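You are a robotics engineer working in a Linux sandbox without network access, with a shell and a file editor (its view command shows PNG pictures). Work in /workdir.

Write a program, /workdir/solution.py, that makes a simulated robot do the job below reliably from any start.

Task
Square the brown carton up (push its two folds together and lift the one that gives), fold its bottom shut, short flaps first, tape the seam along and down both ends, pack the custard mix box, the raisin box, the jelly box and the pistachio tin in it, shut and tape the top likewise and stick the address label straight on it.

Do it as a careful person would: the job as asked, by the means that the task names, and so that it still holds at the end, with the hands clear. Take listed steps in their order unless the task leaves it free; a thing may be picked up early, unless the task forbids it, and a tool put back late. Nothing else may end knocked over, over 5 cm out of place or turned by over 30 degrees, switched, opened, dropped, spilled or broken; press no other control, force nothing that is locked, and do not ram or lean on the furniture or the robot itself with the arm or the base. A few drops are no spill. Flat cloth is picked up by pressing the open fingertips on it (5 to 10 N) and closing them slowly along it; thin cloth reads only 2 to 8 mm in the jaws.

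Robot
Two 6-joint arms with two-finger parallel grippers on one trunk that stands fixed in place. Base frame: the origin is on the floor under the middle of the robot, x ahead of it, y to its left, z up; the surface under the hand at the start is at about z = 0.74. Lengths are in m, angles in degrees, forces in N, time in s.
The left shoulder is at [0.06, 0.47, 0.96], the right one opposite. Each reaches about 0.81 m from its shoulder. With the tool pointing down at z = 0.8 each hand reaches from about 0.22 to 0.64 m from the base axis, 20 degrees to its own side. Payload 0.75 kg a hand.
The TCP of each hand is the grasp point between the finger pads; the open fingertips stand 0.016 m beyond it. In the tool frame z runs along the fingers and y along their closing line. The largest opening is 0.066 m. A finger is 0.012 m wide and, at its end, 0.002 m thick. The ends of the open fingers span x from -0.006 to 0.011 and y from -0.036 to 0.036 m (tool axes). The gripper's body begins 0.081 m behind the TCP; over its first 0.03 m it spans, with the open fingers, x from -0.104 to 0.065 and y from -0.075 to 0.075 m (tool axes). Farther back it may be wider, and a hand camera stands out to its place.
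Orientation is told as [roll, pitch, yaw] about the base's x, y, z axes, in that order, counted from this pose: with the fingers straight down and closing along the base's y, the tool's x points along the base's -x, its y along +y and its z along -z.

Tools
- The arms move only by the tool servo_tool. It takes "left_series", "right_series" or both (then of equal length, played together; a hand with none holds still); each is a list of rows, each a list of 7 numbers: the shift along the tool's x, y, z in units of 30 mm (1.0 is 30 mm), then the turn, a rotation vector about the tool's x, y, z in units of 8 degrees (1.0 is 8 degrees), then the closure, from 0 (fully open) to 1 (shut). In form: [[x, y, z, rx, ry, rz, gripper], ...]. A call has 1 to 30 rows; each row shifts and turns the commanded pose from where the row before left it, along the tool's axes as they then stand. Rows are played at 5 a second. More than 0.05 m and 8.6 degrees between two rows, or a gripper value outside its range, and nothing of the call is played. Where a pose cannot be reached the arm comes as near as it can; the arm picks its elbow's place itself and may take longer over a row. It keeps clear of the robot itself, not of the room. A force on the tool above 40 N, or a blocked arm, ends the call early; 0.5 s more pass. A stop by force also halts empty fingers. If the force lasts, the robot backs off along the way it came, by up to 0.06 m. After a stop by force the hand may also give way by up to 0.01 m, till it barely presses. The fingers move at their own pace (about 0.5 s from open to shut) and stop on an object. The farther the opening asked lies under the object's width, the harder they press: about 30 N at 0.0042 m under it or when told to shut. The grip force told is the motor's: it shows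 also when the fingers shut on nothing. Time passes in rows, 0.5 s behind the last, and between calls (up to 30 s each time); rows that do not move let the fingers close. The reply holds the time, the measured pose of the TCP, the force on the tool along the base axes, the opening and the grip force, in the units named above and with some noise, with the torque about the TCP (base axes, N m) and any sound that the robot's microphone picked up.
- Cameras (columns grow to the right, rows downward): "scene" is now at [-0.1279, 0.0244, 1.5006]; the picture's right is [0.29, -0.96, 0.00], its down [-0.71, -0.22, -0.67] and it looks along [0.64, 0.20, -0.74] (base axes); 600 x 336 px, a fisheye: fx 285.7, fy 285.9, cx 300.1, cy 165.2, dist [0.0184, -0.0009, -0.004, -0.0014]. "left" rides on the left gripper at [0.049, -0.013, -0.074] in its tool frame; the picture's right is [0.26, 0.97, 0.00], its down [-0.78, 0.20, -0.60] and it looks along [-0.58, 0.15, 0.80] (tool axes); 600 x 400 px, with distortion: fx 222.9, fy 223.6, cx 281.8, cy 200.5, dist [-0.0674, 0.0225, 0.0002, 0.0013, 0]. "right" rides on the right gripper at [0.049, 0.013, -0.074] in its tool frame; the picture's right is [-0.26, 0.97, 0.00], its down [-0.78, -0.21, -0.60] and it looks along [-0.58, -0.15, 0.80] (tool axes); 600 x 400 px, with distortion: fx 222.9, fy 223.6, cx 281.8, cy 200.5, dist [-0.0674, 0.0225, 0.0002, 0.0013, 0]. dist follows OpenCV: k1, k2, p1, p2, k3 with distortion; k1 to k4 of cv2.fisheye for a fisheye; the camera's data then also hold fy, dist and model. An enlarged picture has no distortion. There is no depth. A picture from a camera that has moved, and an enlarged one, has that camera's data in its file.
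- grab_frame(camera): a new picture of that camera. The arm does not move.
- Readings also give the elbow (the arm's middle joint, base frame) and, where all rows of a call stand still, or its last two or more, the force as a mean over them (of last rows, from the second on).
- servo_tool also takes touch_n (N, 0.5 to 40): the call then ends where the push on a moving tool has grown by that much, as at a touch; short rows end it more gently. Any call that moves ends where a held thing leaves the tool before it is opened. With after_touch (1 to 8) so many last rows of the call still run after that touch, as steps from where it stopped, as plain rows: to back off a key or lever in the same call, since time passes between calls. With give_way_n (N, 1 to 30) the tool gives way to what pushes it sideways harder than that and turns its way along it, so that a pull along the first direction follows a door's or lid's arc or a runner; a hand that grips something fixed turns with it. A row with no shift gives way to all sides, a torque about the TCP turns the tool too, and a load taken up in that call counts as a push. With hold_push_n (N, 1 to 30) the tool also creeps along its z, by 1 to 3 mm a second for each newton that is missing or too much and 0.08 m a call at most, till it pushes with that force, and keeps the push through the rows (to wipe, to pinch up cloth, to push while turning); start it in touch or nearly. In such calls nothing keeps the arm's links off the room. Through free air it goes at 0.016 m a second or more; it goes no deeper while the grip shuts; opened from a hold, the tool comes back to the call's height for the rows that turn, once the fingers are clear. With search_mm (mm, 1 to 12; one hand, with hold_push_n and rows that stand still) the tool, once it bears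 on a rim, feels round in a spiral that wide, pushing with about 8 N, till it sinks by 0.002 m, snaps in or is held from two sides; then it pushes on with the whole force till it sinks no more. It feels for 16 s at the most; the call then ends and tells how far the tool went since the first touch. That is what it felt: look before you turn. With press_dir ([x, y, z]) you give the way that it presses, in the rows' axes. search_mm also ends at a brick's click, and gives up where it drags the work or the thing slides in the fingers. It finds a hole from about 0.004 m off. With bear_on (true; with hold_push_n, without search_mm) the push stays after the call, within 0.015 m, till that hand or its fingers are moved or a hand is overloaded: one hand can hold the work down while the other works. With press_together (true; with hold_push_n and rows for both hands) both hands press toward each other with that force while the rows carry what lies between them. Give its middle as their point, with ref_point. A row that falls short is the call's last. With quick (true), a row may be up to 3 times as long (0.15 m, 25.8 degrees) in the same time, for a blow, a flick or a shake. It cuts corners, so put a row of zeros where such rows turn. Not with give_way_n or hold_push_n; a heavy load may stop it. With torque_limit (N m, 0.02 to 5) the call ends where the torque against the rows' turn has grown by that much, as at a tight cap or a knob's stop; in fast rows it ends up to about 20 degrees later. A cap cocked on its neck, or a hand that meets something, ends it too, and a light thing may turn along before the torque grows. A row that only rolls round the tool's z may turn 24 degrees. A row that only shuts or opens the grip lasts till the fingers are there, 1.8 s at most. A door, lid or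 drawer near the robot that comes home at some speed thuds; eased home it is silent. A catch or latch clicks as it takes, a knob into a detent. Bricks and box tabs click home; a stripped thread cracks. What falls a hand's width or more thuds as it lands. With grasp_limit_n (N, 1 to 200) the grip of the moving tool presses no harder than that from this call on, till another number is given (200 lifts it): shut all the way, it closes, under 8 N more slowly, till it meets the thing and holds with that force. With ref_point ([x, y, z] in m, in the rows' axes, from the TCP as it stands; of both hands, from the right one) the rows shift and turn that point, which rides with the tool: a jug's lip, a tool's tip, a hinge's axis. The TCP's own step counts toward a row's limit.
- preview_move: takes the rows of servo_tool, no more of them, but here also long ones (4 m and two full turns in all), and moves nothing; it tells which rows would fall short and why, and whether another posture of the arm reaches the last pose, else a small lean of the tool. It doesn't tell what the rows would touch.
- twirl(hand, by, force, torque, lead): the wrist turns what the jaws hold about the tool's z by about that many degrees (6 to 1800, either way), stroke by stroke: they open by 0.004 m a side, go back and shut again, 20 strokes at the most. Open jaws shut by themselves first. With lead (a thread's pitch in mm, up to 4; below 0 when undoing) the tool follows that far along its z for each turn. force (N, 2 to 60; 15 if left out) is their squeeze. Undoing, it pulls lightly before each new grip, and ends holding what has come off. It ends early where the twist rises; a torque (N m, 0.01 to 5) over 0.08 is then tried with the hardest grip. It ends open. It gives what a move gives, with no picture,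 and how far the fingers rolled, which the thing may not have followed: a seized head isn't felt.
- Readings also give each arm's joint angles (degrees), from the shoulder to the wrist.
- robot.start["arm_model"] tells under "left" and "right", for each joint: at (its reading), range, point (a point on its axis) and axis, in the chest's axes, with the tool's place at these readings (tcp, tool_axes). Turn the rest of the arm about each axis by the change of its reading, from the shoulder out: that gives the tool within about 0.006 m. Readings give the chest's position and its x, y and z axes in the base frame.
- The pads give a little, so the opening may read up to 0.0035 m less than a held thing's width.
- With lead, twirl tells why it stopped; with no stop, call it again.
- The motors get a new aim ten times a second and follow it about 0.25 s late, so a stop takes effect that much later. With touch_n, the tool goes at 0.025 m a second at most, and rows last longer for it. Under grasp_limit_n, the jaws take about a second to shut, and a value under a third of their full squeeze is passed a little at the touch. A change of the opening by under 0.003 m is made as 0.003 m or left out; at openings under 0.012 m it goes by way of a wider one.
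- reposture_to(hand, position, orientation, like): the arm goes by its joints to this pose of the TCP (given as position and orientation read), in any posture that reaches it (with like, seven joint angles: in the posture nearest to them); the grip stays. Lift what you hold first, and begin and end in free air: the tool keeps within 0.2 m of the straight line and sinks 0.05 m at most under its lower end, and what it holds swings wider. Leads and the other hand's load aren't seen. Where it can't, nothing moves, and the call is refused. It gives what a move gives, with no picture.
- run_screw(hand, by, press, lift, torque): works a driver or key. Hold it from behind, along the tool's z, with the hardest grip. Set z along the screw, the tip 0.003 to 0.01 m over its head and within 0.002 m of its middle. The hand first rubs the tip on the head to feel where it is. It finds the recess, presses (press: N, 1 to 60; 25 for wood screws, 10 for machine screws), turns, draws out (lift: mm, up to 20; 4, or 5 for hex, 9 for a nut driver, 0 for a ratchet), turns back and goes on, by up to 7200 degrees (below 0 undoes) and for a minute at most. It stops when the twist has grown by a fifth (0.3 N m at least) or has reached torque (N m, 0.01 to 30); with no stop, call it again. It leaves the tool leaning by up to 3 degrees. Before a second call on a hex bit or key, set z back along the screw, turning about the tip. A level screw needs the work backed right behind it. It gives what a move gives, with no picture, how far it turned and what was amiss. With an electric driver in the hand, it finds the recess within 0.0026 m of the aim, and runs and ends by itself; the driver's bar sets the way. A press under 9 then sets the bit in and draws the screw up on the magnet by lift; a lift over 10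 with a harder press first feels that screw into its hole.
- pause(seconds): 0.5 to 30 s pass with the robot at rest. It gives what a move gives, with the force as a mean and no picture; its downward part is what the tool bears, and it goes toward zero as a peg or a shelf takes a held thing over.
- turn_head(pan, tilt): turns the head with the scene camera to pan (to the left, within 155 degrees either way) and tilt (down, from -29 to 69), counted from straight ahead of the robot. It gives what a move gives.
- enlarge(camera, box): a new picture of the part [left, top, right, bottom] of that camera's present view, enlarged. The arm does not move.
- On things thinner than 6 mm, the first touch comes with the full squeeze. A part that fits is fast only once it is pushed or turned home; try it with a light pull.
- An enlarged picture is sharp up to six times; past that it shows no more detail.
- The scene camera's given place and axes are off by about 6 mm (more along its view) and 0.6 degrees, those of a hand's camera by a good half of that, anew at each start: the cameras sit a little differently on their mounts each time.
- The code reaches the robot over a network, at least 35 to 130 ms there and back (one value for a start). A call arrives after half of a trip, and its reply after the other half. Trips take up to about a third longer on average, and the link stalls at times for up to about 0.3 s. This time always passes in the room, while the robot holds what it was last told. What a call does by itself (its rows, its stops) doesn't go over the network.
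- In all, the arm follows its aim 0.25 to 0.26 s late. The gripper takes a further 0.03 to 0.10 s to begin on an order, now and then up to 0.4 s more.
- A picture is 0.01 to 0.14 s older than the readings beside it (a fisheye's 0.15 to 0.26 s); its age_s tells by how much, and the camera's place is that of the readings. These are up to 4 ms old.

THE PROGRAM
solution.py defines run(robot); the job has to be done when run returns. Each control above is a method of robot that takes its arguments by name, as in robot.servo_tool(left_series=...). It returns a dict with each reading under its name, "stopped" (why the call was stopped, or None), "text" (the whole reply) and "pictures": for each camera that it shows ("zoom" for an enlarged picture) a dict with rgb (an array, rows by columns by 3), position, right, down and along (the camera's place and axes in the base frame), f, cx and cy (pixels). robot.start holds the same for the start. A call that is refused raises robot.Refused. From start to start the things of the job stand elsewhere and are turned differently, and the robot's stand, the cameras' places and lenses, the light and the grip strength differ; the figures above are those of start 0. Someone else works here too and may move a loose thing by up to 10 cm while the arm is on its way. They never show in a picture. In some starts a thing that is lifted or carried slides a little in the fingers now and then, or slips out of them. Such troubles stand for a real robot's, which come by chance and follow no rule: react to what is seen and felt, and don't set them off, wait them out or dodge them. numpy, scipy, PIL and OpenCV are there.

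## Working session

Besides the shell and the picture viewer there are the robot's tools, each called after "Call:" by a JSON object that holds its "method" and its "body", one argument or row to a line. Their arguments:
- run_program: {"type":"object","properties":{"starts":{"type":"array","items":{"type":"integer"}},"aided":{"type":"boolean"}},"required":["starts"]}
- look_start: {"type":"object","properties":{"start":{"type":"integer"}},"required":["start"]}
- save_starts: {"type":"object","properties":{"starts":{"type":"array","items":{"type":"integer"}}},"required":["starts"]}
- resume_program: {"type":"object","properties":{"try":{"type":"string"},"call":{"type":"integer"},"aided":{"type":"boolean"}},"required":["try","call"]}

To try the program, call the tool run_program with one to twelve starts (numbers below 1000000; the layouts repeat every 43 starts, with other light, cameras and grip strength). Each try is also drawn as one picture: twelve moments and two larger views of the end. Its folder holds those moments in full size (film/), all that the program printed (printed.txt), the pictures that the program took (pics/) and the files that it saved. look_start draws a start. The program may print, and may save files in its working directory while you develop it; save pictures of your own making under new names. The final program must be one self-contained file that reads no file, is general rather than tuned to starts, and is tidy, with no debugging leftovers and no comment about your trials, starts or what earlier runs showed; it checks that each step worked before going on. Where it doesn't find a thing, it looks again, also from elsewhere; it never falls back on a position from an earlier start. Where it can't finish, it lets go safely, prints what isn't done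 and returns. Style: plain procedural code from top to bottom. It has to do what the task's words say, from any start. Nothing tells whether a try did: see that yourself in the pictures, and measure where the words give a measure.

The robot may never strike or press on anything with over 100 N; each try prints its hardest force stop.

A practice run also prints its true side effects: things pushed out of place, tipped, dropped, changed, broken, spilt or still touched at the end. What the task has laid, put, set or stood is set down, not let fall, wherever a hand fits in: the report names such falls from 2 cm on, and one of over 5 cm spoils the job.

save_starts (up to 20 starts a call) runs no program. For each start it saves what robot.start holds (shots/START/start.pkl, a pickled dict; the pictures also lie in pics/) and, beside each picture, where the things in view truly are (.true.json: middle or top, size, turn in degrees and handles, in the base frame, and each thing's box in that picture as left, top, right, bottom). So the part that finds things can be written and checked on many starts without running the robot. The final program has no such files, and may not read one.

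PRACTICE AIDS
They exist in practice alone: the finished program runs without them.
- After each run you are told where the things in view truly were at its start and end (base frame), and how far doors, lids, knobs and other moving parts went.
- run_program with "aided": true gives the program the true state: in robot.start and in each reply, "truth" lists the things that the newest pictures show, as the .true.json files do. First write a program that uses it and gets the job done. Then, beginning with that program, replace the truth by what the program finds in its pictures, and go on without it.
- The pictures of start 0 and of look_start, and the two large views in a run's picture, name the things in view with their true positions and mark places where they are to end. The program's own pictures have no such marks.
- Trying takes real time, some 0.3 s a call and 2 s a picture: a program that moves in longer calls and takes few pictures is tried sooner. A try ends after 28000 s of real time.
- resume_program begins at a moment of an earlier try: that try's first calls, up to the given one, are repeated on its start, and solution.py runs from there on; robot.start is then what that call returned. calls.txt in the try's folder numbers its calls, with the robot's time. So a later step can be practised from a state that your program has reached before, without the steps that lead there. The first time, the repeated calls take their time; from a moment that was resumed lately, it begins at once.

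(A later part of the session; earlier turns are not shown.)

```bash
cd /workdir && wc -l s/*.py && cat s/10_base.py
```

```text
  415 s/10_base.py
  256 s/20_vision.py
  165 s/25_survey.py
   47 s/27_room.py
  458 s/30_carton.py
  241 s/40_tape.py
  170 s/50_pack.py
  117 s/60_label.py
  205 s/70_job.py
 2074 total
import cv2
import numpy as np
from scipy import ndimage, optimize
from scipy.spatial.transform import Rotation

X, Y, Z = np.eye(3)
HANDS = ('left', 'right')
SIDE = {'left': 1, 'right': -1}
TABLE = 0.74

state = {}
arms = {}


# ---------------------------------------------------------------- geometry

def vec(*values):
    return np.array(values, float)


def unit(v):
    return v / np.linalg.norm(v)


def sin(degrees):
    return np.sin(np.radians(degrees))


def cos(degrees):
    return np.cos(np.radians(degrees))


def rot(axis, degrees):
    return Rotation.from_rotvec(unit(axis) * np.radians(degrees)).as_matrix()


def rotvec(matrix):
    return np.degrees(Rotation.from_matrix(matrix).as_rotvec())


def heading(v):
    return np.degrees(np.arctan2(v[1], v[0]))


def wrap(degrees, period=360):
    return (degrees + period / 2) % period - period / 2


def tool_axes(z, x):
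    """Tool axes with the fingers along z and the camera's side towards x."""
    z = unit(z)
    x = unit(x - z * (z @ x))
    return np.column_stack([x, np.cross(z, x), z])


# ---------------------------------------------------------------- arm model
# A pose is (place of the fingertips, tool axes).

DOWN = np.diag([-1.0, 1.0, -1.0])
UPPER_ARM, FOREARM, HAND, TIP = 0.3059, 0.3, 0.2157, 0.016
JOINT_LOW = vec(-172, -102, 5, -172, -103, -172)
JOINT_HIGH = vec(172, 68, 175, 172, 124, 172)
JOINT_LAG = vec(0.1, 0.66, 0.37, 0.2, 0.22, 0.15)
JOINT_STIFFNESS = vec(68, 240, 220, 55, 70, 10)
OUTLINE = np.array([(x, side * y, z) for side in (-1, 1) for x, y, z in (
    (0, 0.036, 0), (0.066, 0.025, -0.086), (0.066, 0.025, -0.116), (0, 0.08, -0.097), (0, 0.08, -0.141),
    (-0.106, 0.025, -0.097), (-0.106, 0.025, -0.166), (0.03, 0.03, -0.25), (-0.03, 0.03, -0.25))])


def shoulder(hand):
    return vec(0.06, 0.47 * SIDE[hand], 0.96)


def joint_signs(hand):
    return vec(-SIDE[hand], 1, 1, -SIDE[hand], 1, -SIDE[hand])


def chain(hand, joints):
    """Pose, joint axes and points on those axes at these joint angles."""
    q = joints * joint_signs(hand)
    waist = rot(Z, q[0])
    elbow = shoulder(hand) + waist @ rot(Y, q[1] + 11.31) @ Z * UPPER_ARM
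    forearm = waist @ rot(Y, q[1] + q[2] - 90)
    wrist = elbow + forearm @ X * FOREARM
    bent = forearm @ rot(X, q[3]) @ rot(Y, q[4])
    axes = np.array([Z, waist @ Y, waist @ Y, forearm @ X, bent @ Y, bent @ X])
    points = np.array([shoulder(hand), shoulder(hand), elbow, wrist, wrist, wrist])
    pose = (wrist + bent @ X * HAND, bent @ rot(X, q[5]) @ rot(Y, -90) @ DOWN)
    return pose, axes * joint_signs(hand)[:, None], points


def flip(joints):
    """The same pose with the wrist bent the other way."""
    return joints * vec(1, 1, 1, 1, -1, 1) + vec(0, 0, 0, 180, 0, 180)


def solve(hand, pose, near=None):
    """Joint angles for a pose: nearest to `near`, else with the wrist bent down."""
    wrist = pose[0] - HAND * pose[1][:, 2] - shoulder(hand)
    out, far = np.hypot(wrist[0], wrist[1]), np.linalg.norm(wrist)
    if far > UPPER_ARM + FOREARM - 0.004:
        return None
    lean = np.arctan2(out, wrist[2]) - np.arccos(
        (UPPER_ARM ** 2 + far ** 2 - FOREARM ** 2) / (2 * UPPER_ARM * far))
    pitch = np.degrees(np.arctan2(UPPER_ARM * np.cos(lean) - wrist[2], out - UPPER_ARM * np.sin(lean)))
    lift = np.degrees(lean) - 11.31
    rest = (rot(Z, heading(wrist)) @ rot(Y, pitch)).T @ pose[1] @ DOWN @ rot(Y, 90)
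    roll, bend, twist = Rotation.from_matrix(rest).as_euler('XYX', degrees=True)
    q = vec(heading(wrist), lift, pitch + 90 - lift, roll, bend, twist) * joint_signs(hand)
    if near is None:
        return q
    return min((near + wrap(c - near) for c in (q, flip(q))), key=lambda c: np.abs(c - near).sum())


def allowed(joints):
    return joints is not None and (joints > JOINT_LOW).all() and (joints < JOINT_HIGH).all()


def in_reach(hand, point, axes, held=np.zeros(3), reach=0.582):
    """The pose that brings the fingertips, or a held point, there; the hand leans towards its shoulder as far as that takes."""
    back, arm = shoulder(hand) - point, held + Z * HAND
    for lean in range(46):
        leant = rot(np.cross(back, axes @ arm), lean) @ axes
        if np.linalg.norm(back + leant @ arm) < reach:
            break
    return point - leant @ held, leant


# ---------------------------------------------------------------- moving

def note(reply):
    state.update(reply=reply, heard=state['heard'] + reply.get('heard', ''))
    return reply


def told_joints(hand):
    return np.delete(state['reply'][hand + '_joint angles'], 2)


def told_pose(hand):
    axes = Rotation.from_euler('xyz', state['reply'][hand + '_orientation'], degrees=True).as_matrix() @ DOWN
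    return vec(*state['reply'][hand + '_position']) + axes[:, 2] * TIP, axes


def corrected(hand, pose, joints, offset):
    """Where a pose that rides on the hand truly is, when the joints stand off their readings by `offset`."""
    (told, told_axes), (true, true_axes) = chain(hand, joints)[0], chain(hand, joints + offset)[0]
    turn = true_axes @ told_axes.T
    return true + turn @ (pose[0] - told), turn @ pose[1]


def read_joints(hand):
    return told_joints(hand) + arms[hand]['offset']


def read_pose(hand):
    return corrected(hand, told_pose(hand), told_joints(hand), arms[hand]['offset'])


def read_gap(hand):
    return state['reply'][hand + '_finger_gap']


def read_force(hand):
    return vec(*state['reply'][hand + '_force'])


def aim_at_reading(hand):
    arms[hand].update(aim=read_pose(hand), joints=read_joints(hand), way=np.zeros(6), push=np.zeros(3))


def rest_at_reading(hand):
    """After a stop, the robot counts its rows from the measured pose."""
    aim_at_reading(hand)
    arms[hand]['sent'] = told_pose(hand)


def wake_up(robot):
    state.update(robot=robot, heard='', heap=(np.zeros(3), 0, 0), guesses=[], gun_home=None, label=None, board=None, tried_folds=False,
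                 dropped=set(), on_side=set(), stacks={-1: 0, 1: 0},
                 mounts={camera: np.zeros(6) for camera in HANDS + ('scene',)})
    note(robot.start)
    for hand in HANDS:
        arms[hand] = {'grip': 0.0, 'sag': vec(0, -0.3, 0.05, 0, -0.14, 0), 'push': np.zeros(3),
                      'point': np.zeros(3), 'load': np.zeros((1, 3)), 'offset': np.zeros(6), 'holds': None}
        rest_at_reading(hand)


def step_count(a, b, speed, turn):
    steps = max(np.linalg.norm(b[0] - a[0]) / speed, np.linalg.norm(rotvec(a[1].T @ b[1])) / turn)
    return max(1, int(np.ceil(steps - 1e-6)))


def between(a, b, share):
    turn = Rotation.from_rotvec(np.radians(rotvec(a[1].T @ b[1])) * share).as_matrix()
    return a[0] + (b[0] - a[0]) * share, a[1] @ turn


def row_between(a, b, grip):
    shift = (b[0] - b[1][:, 2] * TIP) - (a[0] - a[1][:, 2] * TIP)
    return [float(v) for v in (*(a[1].T @ shift / 0.03), *(rotvec(a[1].T @ b[1]) / 8), grip)]


def commands(hand, path, push):
    """Poses that lead the soft, sticking joints along the path while the tip pushes."""
    arm = arms[hand]
    joints, way, poses = arm['joints'], arm['way'].copy(), []
    mark = read_joints(hand) if not arm['push'].any() and not push.any() else joints
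    for count, pose in enumerate(path, 1):
        joints = solve(hand, pose, joints)
        if not allowed(joints):
            raise RuntimeError(f'the {hand} hand cannot reach {np.round(pose[0], 3)}')
        moving = np.abs(joints - mark) > 0.15
        way, mark = np.where(moving, np.sign(joints - mark), way), np.where(moving, joints, mark)
        _, axes, points = chain(hand, joints)
        force = arm['push'] + (push - arm['push']) * count / len(path)
        give = np.degrees(np.cross(axes, pose[0] + pose[1] @ arm['point'] - points) @ force / JOINT_STIFFNESS)
        poses.append(chain(hand, joints - arm['offset'] + way * JOINT_LAG + arm['sag'] + give)[0])
    return poses, joints, way


def play(paths, free=True, push=None, **options):
    """Plays one pose a row, and tells whether it got through untouched. In free air the lag is learned as sag."""
    push = {hand: (push or {}).get(hand, np.zeros(3)) for hand in paths}
    plans = {hand: commands(hand, paths[hand], push[hand]) for hand in paths}
    sent = {hand: [arms[hand]['sent']] for hand in paths}
    for stage in zip(*(plans[hand][0] for hand in paths)):
        steps = max(step_count(sent[hand][-1], goal, 0.046, 8.4) for hand, goal in zip(paths, stage))
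        for hand, goal in zip(paths, stage):
            sent[hand] += [between(sent[hand][-1], goal, k / steps) for k in range(1, steps + 1)]
    for first in range(0, len(sent[hand]) - 1, 30):
        poses = {hand: sent[hand][first:first + 31] for hand in paths}
        series = {hand + '_series': [row_between(a, b, arms[hand]['grip']) for a, b in zip(part, part[1:])]
                  for hand, part in poses.items()}
        stopped = note(state['robot'].servo_tool(**series, **options))['stopped']
        for hand, part in poses.items():
            arms[hand]['sent'] = part[-1]
            if stopped:
                rest_at_reading(hand)
            if stopped and "on the row's line" in stopped:
                way = unit(part[-1][0] - part[0][0])
                arms[hand]['sent'] = (part[0][0] + way * (way @ (told_pose(hand)[0] - part[0][0])), part[-1][1])
                return False
        if stopped:
            raise RuntimeError(f'a move was {stopped}')
    for hand in paths:
        arm = arms[hand]
        arm.update(aim=paths[hand][-1], joints=plans[hand][1], way=plans[hand][2], push=push[hand])
        lag = arm['joints'] - read_joints(hand)
        if free and not push[hand].any() and np.abs(lag).max() < 6:
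            arm['sag'] = arm['sag'] + 0.8 * np.clip(lag, -2.5, 2.5)
    return True


def as_lists(left, right):
    goals = {hand: goal for hand, goal in zip(HANDS, (left, right)) if goal is not None}
    goals = {hand: goal if isinstance(goal, list) else [goal] for hand, goal in goals.items()}
    longest = max(len(goal) for goal in goals.values())
    return {hand: goal + goal[-1:] * (longest - len(goal)) for hand, goal in goals.items()}


def move(left=None, right=None, speed=0.03, turn=7, wait=1, **options):
    """Straight lines through the given poses; speed and turn are per row."""
    goals = as_lists(left, right)
    paths = {hand: [arms[hand]['aim']] for hand in goals}
    for stage in zip(*goals.values()):
        steps = max(step_count(paths[hand][-1], goal, speed, turn) for hand, goal in zip(goals, stage))
        for hand, goal in zip(goals, stage):
            start = paths[hand][-1]
            paths[hand] += [between(start, goal, k / steps) for k in range(1, steps + 1)]
    return play({hand: path[1:] + path[-1:] * wait for hand, path in paths.items()}, **options)


def approach(hand, pose):
    """Goes there gently, and tells whether it got through untouched. Joints that turn round feel like a touch at first."""
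    start = arms[hand]['aim']
    move(**{hand: between(start, pose, min(0.5, 0.01 / np.linalg.norm(pose[0] - start[0])))}, speed=0.006, wait=0)
    return move(**{hand: pose}, speed=0.006, touch_n=9)


def clears(hand, joints):
    """Whether the hand and its load pass over the things on the table."""
    place, axes = chain(hand, joints)[0]
    points = place + np.vstack([OUTLINE, arms[hand]['load']]) @ axes.T
    middle, radius, top = state['heap']
    near = np.linalg.norm((points - middle)[:, :2], axis=1) < radius
    return (points[:, 2] > TABLE + np.where(near, max(top + 0.025, 0.11), 0.11)).all()


def swing(left=None, right=None, turn=7, wait=1, flipped=(), **options):
    """Even joint motion to the given poses: up, over the things on the table and down."""
    goals = {hand: goal for hand, goal in zip(HANDS, (left, right)) if goal is not None}
    ends, paths = {}, {}
    for hand, goal in goals.items():
        end = solve(hand, goal)
        ends[hand] = wrap(flip(end)) if hand in flipped and end is not None else end
        if not allowed(ends[hand]):
            raise RuntimeError(f'the {hand} hand cannot reach {np.round(goal[0], 3)}')
    steps = max(max(step_count(arms[hand]['aim'], goal, 0.03, turn),
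                    int(np.abs(ends[hand] - arms[hand]['joints']).max() / turn) + 1) for hand, goal in goals.items())
    lift = vec(0, -1.5, 0, 0, 0, 0)
    for hand in goals:
        line = np.linspace(arms[hand]['joints'], ends[hand], steps + 1)
        need = np.array([next((k for k in range(30) if clears(hand, q + lift * k) or not allowed(q + lift * (k + 1))), 30)
                         for q in line])
        need = (need[None] - np.abs(np.arange(steps + 1)[None] - np.arange(steps + 1)[:, None])).max(1)
        route = [line[0] + lift * k for k in range(2, need[0], 2)] + list(line + need[:, None] * lift)
        paths[hand] = [chain(hand, q)[0] for q in route + [line[-1] + lift * k for k in range(need[-1] - 1, -1, -2)]]
        paths[hand].append(goals[hand])
    longest = max(len(path) for path in paths.values()) + wait - 1
    play({hand: path + path[-1:] * (longest - len(path)) for hand, path in paths.items()}, **options)
    for hand in goals:
        if np.abs(read_joints(hand) - ends[hand]).max() > 45:
            reposture(hand, ends[hand])


def reposture(hand, joints):
    told = joints - arms[hand]['offset']
    place, axes = chain(hand, told)[0]
    note(state['robot'].reposture_to(
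        hand=hand, position=(place - axes[:, 2] * TIP).tolist(), like=np.insert(told, 2, 0).tolist(),
        orientation=Rotation.from_matrix(axes @ DOWN).as_euler('xyz', degrees=True).tolist()))
    arms[hand].update(aim=chain(hand, joints)[0], sent=(place, axes), joints=joints, way=np.zeros(6))


def shifted(hand, shift):
    return in_reach(hand, arms[hand]['aim'][0] + shift, arms[hand]['aim'][1], reach=0.596)


def settle(*hands):
    """Takes out what is left of the lag, in free air."""
    for _ in range(2):
        late = [h for h in hands if np.linalg.norm(read_pose(h)[0] - arms[h]['aim'][0]) > 0.002]
        if late:
            move(**{hand: arms[hand]['aim'] for hand in late})


def jaws(left=None, right=None, **options):
    """Sets the closure, 0 open to 1 shut, and leaves the arms as they are."""
    series = {}
    for hand, closure in zip(HANDS, (left, right)):
        if closure is not None:
            arms[hand]['grip'] = float(closure)
            series[hand + '_series'] = [[0.0] * 6 + [float(closure)]]
    if note(state['robot'].servo_tool(**series, **options))['stopped']:
        for name in series:
            rest_at_reading(name.split('_')[0])


def release(hand, closure=0):
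    jaws(**{hand: closure})
    arms[hand].update(holds=None, point=np.zeros(3), load=np.zeros((1, 3)))


def pause(seconds):
    note(state['robot'].pause(seconds=seconds))


# ---------------------------------------------------------------- cameras

def turn_head(pan, tilt):
    note(state['robot'].turn_head(pan=float(pan), tilt=float(tilt)))


def placed(picture, mount, offset=None):
    """The picture with its camera where it truly is; a mount is a shift and a turn in the camera's own axes."""
    pose = picture['told']
    if picture['camera'] in HANDS:
        pose = corrected(picture['camera'], pose, picture['joints'], offset)
    frame = pose[1] @ picture['frame']
    axes = frame @ Rotation.from_rotvec(np.radians(mount[3:])).as_matrix() @ frame.T @ pose[1]
    return dict(picture, position=pose[0] + frame @ mount[:3], right=axes[:, 0], down=axes[:, 1], along=axes[:, 2])


def received(picture, camera, whole=None):
    axes = np.column_stack([picture['right'], picture['down'], picture['along']])
    axes = Rotation.from_matrix(axes).as_matrix()
    picture = dict(picture, camera=camera, told=(vec(*picture['position']), axes),
                   frame=np.eye(3) if whole is None else axes.T @ whole['told'][1],
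                   joints=told_joints(camera) if camera in HANDS else None)
    picture = placed(picture, state['mounts'][camera], arms[camera]['offset'] if camera in HANDS else None)
    return develop(picture, None if whole is None else whole['white'])


def grab(camera):
    return received(state['robot'].grab_frame(camera=camera)['pictures'][camera], camera)


def project(picture, points):
    offset = np.asarray(points) - picture['position']
    x, y, z = offset @ picture['right'], offset @ picture['down'], offset @ picture['along']
    k = picture.get('dist')
    if picture.get('model') == 'fisheye':
        radius = np.hypot(x, y) + 1e-12
        angle = np.arctan2(radius, z)
        scale = angle * np.polyval([k[3], k[2], k[1], k[0], 1], angle ** 2) / radius
        a, b = x * scale, y * scale
    else:
        a, b = x / np.maximum(z, 1e-3), y / np.maximum(z, 1e-3)
        if picture.get('model') == 'radial':
            r2 = np.minimum(a * a + b * b, 6)
            scale = np.polyval([k[4], k[1], k[0], 1], r2)
            a, b = (a * scale + 2 * k[2] * a * b + k[3] * (r2 + 2 * a * a),
                    b * scale + k[2] * (r2 + 2 * b * b) + 2 * k[3] * a * b)
    return np.stack([picture['cx'] + picture['f'] * a, picture['cy'] + picture.get('fy', picture['f']) * b], -1)


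def enlarge(picture, point, radius):
    """A sharper picture of what lies within that radius of a point."""
    height, width = picture['rgb'].shape[:2]
    half = np.clip(radius * picture['f'] / np.linalg.norm(point - picture['position']), 20, height / 2 - 1)
    u, v = np.clip(project(picture, point), half, (width - half, height - half))
    box = [int(u - half), int(v - half), int(u + half), int(v + half)]
    zoom = state['robot'].enlarge(camera=picture['camera'], box=box)['pictures']['zoom']
    return received(zoom, picture['camera'], picture)
```

```bash
cd /workdir && cat s/40_tape.py
```

```text
# ---------------------------------------------------------------- taping
# The gun's axes: x from the handle to the roller, z along the roll's axle.

ROLLER, GUN_GRIP = vec(0.1415, -0.0505, 0), vec(-0.04, -0.017, -0.019)
GUN_HAND = leaning(-X, 4, X)
GUN_WAY = vec(0.38, -0.47, TABLE + 0.3)
GUN_OUTLINE = np.array([(x, y, z) for x, y in ((0.15, -0.06), (0.08, 0.04), (0.03, 0.062), (-0.153, -0.03))
                        for z in (-0.029, 0.029)])


def held_gun(numbers):
    """The gun's middle and axes in the tool's axes, from how it has turned and slid in the fingers."""
    axes = GUN_HAND.T @ Rotation.from_rotvec(np.radians(numbers[:3])).as_matrix()
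    return -axes @ (GUN_GRIP + numbers[3:]), axes


def gun_grip(place):
    middle, axes = vec(place[0], place[1], TABLE + 0.029), rot(Z, place[2])
    tips = middle + axes @ GUN_GRIP
    for skew in (0, 3, -3, 6, -6, 9, -9, 12, -12):
        hand = rot(Z, skew) @ axes @ GUN_HAND
        postures = [solve('right', (tips + Z * up, hand)) for up in (0, 0.1, 0.2)]
        if all(allowed(q) and abs(q[5] - postures[0][5]) < 90 and abs(q[5]) < 167 for q in postures):
            return tips, hand
    raise RuntimeError('the tape gun lies out of reach')


def on_gun_way(tips, axes):
    """The pose half way between the gun's place and the carton, with the wrist rolled as at the gun's place."""
    return GUN_WAY, rot(Z, -heading(tips - shoulder('right'))) @ axes


def take_gun():
    """Lifts the gun in a light grip, so that its nose sinks till the handle lies against the hand."""
    place = state['places']['tape gun'] if state['gun_home'] is None else find_thing('tape gun')
    arms['right']['grip'] = 0.0
    for _ in range(6):
        tips, axes = gun_grip(place)
        swing(right=(tips + Z * 0.11, axes), wait=3)
        near = sight('right', lying_gun, place, (0.01, 0.01, 5), 0.06, place[2] + np.arange(-30, 31, 6))
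        if near is None:
            park('right')
            place = find_thing('tape gun', place)
            continue
        place, before = near, tips
        tips, axes = gun_grip(place)
        if np.linalg.norm(tips - before) > 0.02 or abs(solve('right', (tips, axes))[5] - arms['right']['joints'][5]) > 30:
            continue
        move(right=(tips + Z * 0.05, axes), speed=0.015)
        settle('right')
        if lies_at([grab('right')], lying_gun(place)) and approach('right', (tips, axes)):
            jaws(right=1, grasp_limit_n=14)
            brief(f'gun {read_gap("right")} {state["reply"]["right_finger_force"]}')
            if 0.016 < read_gap('right') < 0.028:
                state['gun_home'] = place if state['gun_home'] is None else state['gun_home']
                hold_gun(vec(0, 47, 0, 0, 0, 0))
                move(right=(tips + Z * 0.02, axes), speed=0.005)
                move(right=(tips + Z * 0.155, axes), speed=0.015)
                jaws(right=1, grasp_limit_n=200)
                brief(f'gun {read_gap("right")} {state["reply"]["right_finger_force"]}')
                move(right=[(tips + Z * 0.2, axes), on_gun_way(tips, axes)], speed=0.02)
                return
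            jaws(right=0)
        move(right=shifted('right', Z * 0.08), speed=0.015)
    raise RuntimeError('the tape gun cannot be picked up')


def hold_gun(numbers):
    middle, axes = held_gun(numbers)
    state['gun'] = numbers
    arms['right'].update(holds='tape gun', point=middle + axes @ ROLLER, load=middle + GUN_OUTLINE @ axes.T)


def measure_gun():
    """Sees how the gun sits in the fingers."""
    tips, hand = read_pose('right')

    def shape_at(numbers):
        middle, axes = held_gun(numbers)
        return gun_shape(tips + hand @ middle, hand @ axes)

    pictures = [close_up(grab('scene'), shape_at(state['gun'])), grab('right')]
    spread = (2, 8, 2, 0.006, 0.001, 0.004)
    numbers, share, count = max((measure(pictures, shape_at, state['gun'] + vec(0, more, 0, 0, 0, 0), spread)
                                 for more in (-10, 0, 10)), key=lambda found: found[2])
    for p in pictures: seen(p, shape_at, numbers, share, count)
    if share < 0.35 or not 35 < numbers[1] < 60:
        raise RuntimeError('the tape gun does not sit right in the hand')
    hold_gun(numbers)


def gun_at(box, u, z, lean):
    """The hand's pose with the roller over the seam and the handle leaning along it."""
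    down = -Z * cos(lean) - box['along'] * sin(lean)
    axle = np.cross(Z, box['along'])
    axes = np.column_stack([down, np.cross(axle, down), axle]) @ held_gun(state['gun'])[1].T
    return in_reach('right', box_point(box, u, 0, z), axes, arms['right']['point'], 0.592)


def roller_place(box):
    """Where the roller is: along the seam, across it and over the rim."""
    tips, axes = read_pose('right')
    offset = tips + axes @ arms['right']['point'] - box_point(box, 0, 0, 0)
    return vec(offset @ box['along'], offset @ np.cross(box['along'], Z), offset[2])


def roll(box, u, z, lean, push=np.zeros(3), speed=0.006):
    """Leads the roller there, steering it back to the seam, and gives the sounds that were heard."""
    state['heard'] = ''
    tips, axes = gun_at(box, u, z, lean)
    move(right=(tips + np.cross(box['along'], Z) * state['steer'], axes), speed=speed, free=False, push={'right': push})
    state['steer'] = np.clip(state['steer'] - 0.5 * roller_place(box)[1], -0.01, 0.01)
    gun_note(f'{u} {z} {state["heard"]} {ints(roller_place(box)*1000)} g{read_gap("right")*1000:.1f}')
    return state['heard']


def lay_along(box, *stages):
    """Rolls over the top, by (place, lean). Where no tape comes off the roll, it goes back and presses harder."""
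    for (start, first_lean), (end, lean) in zip(stages, stages[1:]):
        for force in (12, 16, 20):
            if 'rip' in roll(box, end, 0.015, lean, box['along'] * (end < 0) - Z * force):
                break
            roll(box, end, 0.022, lean)
            roll(box, start, 0.022, first_lean)
            roll(box, start, 0.015, first_lean, -Z * (force + 4))
        else:
            raise RuntimeError('the tape does not stick to the seam')


def hold_corner(box):
    """The left hand makes way for the gun and presses on the far left corner instead."""
    way = rot(Z, -47) @ box['along']

    def corner(z, out=0.0):
        return box_point(box, 0.06, 0.06, z) + way * out, leaning(way, 62, way)

    back_off('left', 0.018)
    arms['left']['grip'] = 0.8
    move(left=[corner(0.03, 0.03), corner(0.015)], speed=0.015)
    move(left=corner(0.004), speed=0.005, free=False, push={'left': -Z * 12})


def back_off(hand, distance):
    """Takes the load off the fingertips and draws them back."""
    move(**{hand: arms[hand]['aim']}, free=False)
    move(**{hand: shifted(hand, unit(Z * 0.5 - arms[hand]['aim'][1][:, 2]) * distance)}, speed=0.006, free=False)


def press_wall(box, end, z, lean, force, speed=0.004):
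    """Presses the roller on an end wall; less hard where the grip is weak, or the gun would twist out of it."""
    strength = np.clip((state['reply']['right_finger_force'] - 7) / 20, 0.65, 1)
    return roll(box, 0.122 * end, z, lean, -box['along'] * end * force * strength, speed)


def dab(box, end, z, lean, force):
    """Presses the roller anew on an end wall, which sticks the tape better than rolling does."""
    return roll(box, 0.124 * end, z, lean) + press_wall(box, end, z, lean, force)


def lay_on_end(box, end, heights, lean):
    """Rolls over an end wall from height to height, again and harder while too little tape comes off the roll."""
    heard = ''
    for force, enough in ((8, 2), (10, 1), (12, 1)):
        for z in heights:
            if z != heights[0]:
                heard += press_wall(box, end, z, lean, 6, 0.006)
            heard += dab(box, end, z, lean, force)
        if heard.count('rip') >= enough:
            return heard
    raise RuntimeError('the tape does not stick to the end of the carton')


def tape_right_end(box):
    along = box['along']
    swing(right=gun_at(box, -0.21, 0.03, -20), turn=8, wait=3)
    measure_gun()
    gun_note('hang')
    move(right=gun_at(box, -0.14, -0.044, -55), speed=0.02)
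    settle('right')
    state['steer'] = 0.0
    lay_on_end(box, -1, (-0.044, -0.022, 0), -55)
    for u, z, lean, push in ((-0.118, 0.016, -38, along * 4), (-0.1, 0.026, -20, along),
                             (-0.096, 0.024, -10, along), (-0.096, 0.015, -5, along * 2 - Z * 11)):
        roll(box, u, z, lean, push)
    lay_along(box, (-0.096, -5), (-0.062, 0), (-0.03, 0))


def tape_left_end(box):
    lay_along(box, (-0.03, 0), (0.01, 10), (0.045, 15), (0.08, 22))
    for u, z, lean, force in ((0.092, 0.015, 35, 7), (0.106, 0.012, 52, 4), (0.122, 0, 62, 2)):
        roll(box, u, z, lean, -Z * force)
    for top in (-0.008, -0.014, -0.02, -0.026):
        roll(box, 0.126, top, 69)
        if roller_place(box)[2] < -0.005:
            break
    heard = lay_on_end(box, 1, (top, top - 0.017, top - 0.034), 69)
    for lean, force in ((56, 6), (46, 6), (41, 7), (36, 8), (31, 9), (36, 11), (26, 11)):
        if 'snap' not in heard:
            heard = dab(box, 1, top - 0.04, lean, force) if force > 7 else press_wall(box, 1, top - 0.038, lean, force)
    if 'snap' not in heard:
        raise RuntimeError('the tape is not cut')
    roll(box, 0.145, top - 0.034, 42)
    move(right=[gun_at(box, 0.16, 0.04, 25), gun_at(box, 0.1, 0.1, 0), gun_at(box, -0.2, 0.1, -10)], speed=0.02)


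def put_gun_back():
    """Sets the gun's nose on the table and lowers the handle."""
    tips, axes = gun_grip(state['gun_home'])
    forward = unit(axes[:, 0] * vec(1, 1, 0))
    nose = vec(*(tips + forward * 0.19)[:2], TABLE)

    def lowered(angle, up=0.0):
        return nose + rot(np.cross(Z, forward), angle) @ (tips - nose) + Z * up, axes

    swing(right=on_gun_way(tips, axes), turn=8)
    move(right=lowered(50, 0.03))
    move(right=[lowered(angle) for angle in (50, 40, 30, 20, 10, 0)], speed=0.01, free=False)
    release('right')
    state['places']['tape gun'], state['gun_home'] = state['gun_home'], None
    move(right=shifted('right', Z * 0.13))


def covered(picture, points, across):
    """Whether tape, which is deeper in colour than the card beside it, lies on both sides of these points."""
    beside, on = (np.array([sample(picture['saturation'], project(picture, points + across * v)) for v in (-far, far)])
                  for far in (0.055, 0.006))
    print('  tape', np.round(np.nanmedian(beside), 2), np.round(on.min(0), 1))
    return (on > 1.18 * np.nanmedian(beside)).mean() > 0.85


def is_taped(box):
    """Looks along the seam and at the left end with the head, and at the right end with the right hand."""
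    across = np.cross(box['along'], Z)
    seam = np.linspace(box_point(box, -0.1, 0, SHUT), box_point(box, 0.1, 0, SHUT), 14)
    left, right = (np.linspace(box_point(box, u, 0, -0.004), box_point(box, u, 0, -0.028), 5) for u in (0.108, -0.108))
    picture = close_up(grab('scene'), box['shape'])
    arms['right']['grip'] = 0.0
    swing(right=looking_at('right', right[-1] - Z * 0.05, unit(Z * 1.3 - box['along']), 0.3, box['along']), wait=3)
    seen_from_right = grab('right')
    park('right')
    return covered(picture, seam, across) & covered(picture, left, across) & covered(seen_from_right, right, across)
```

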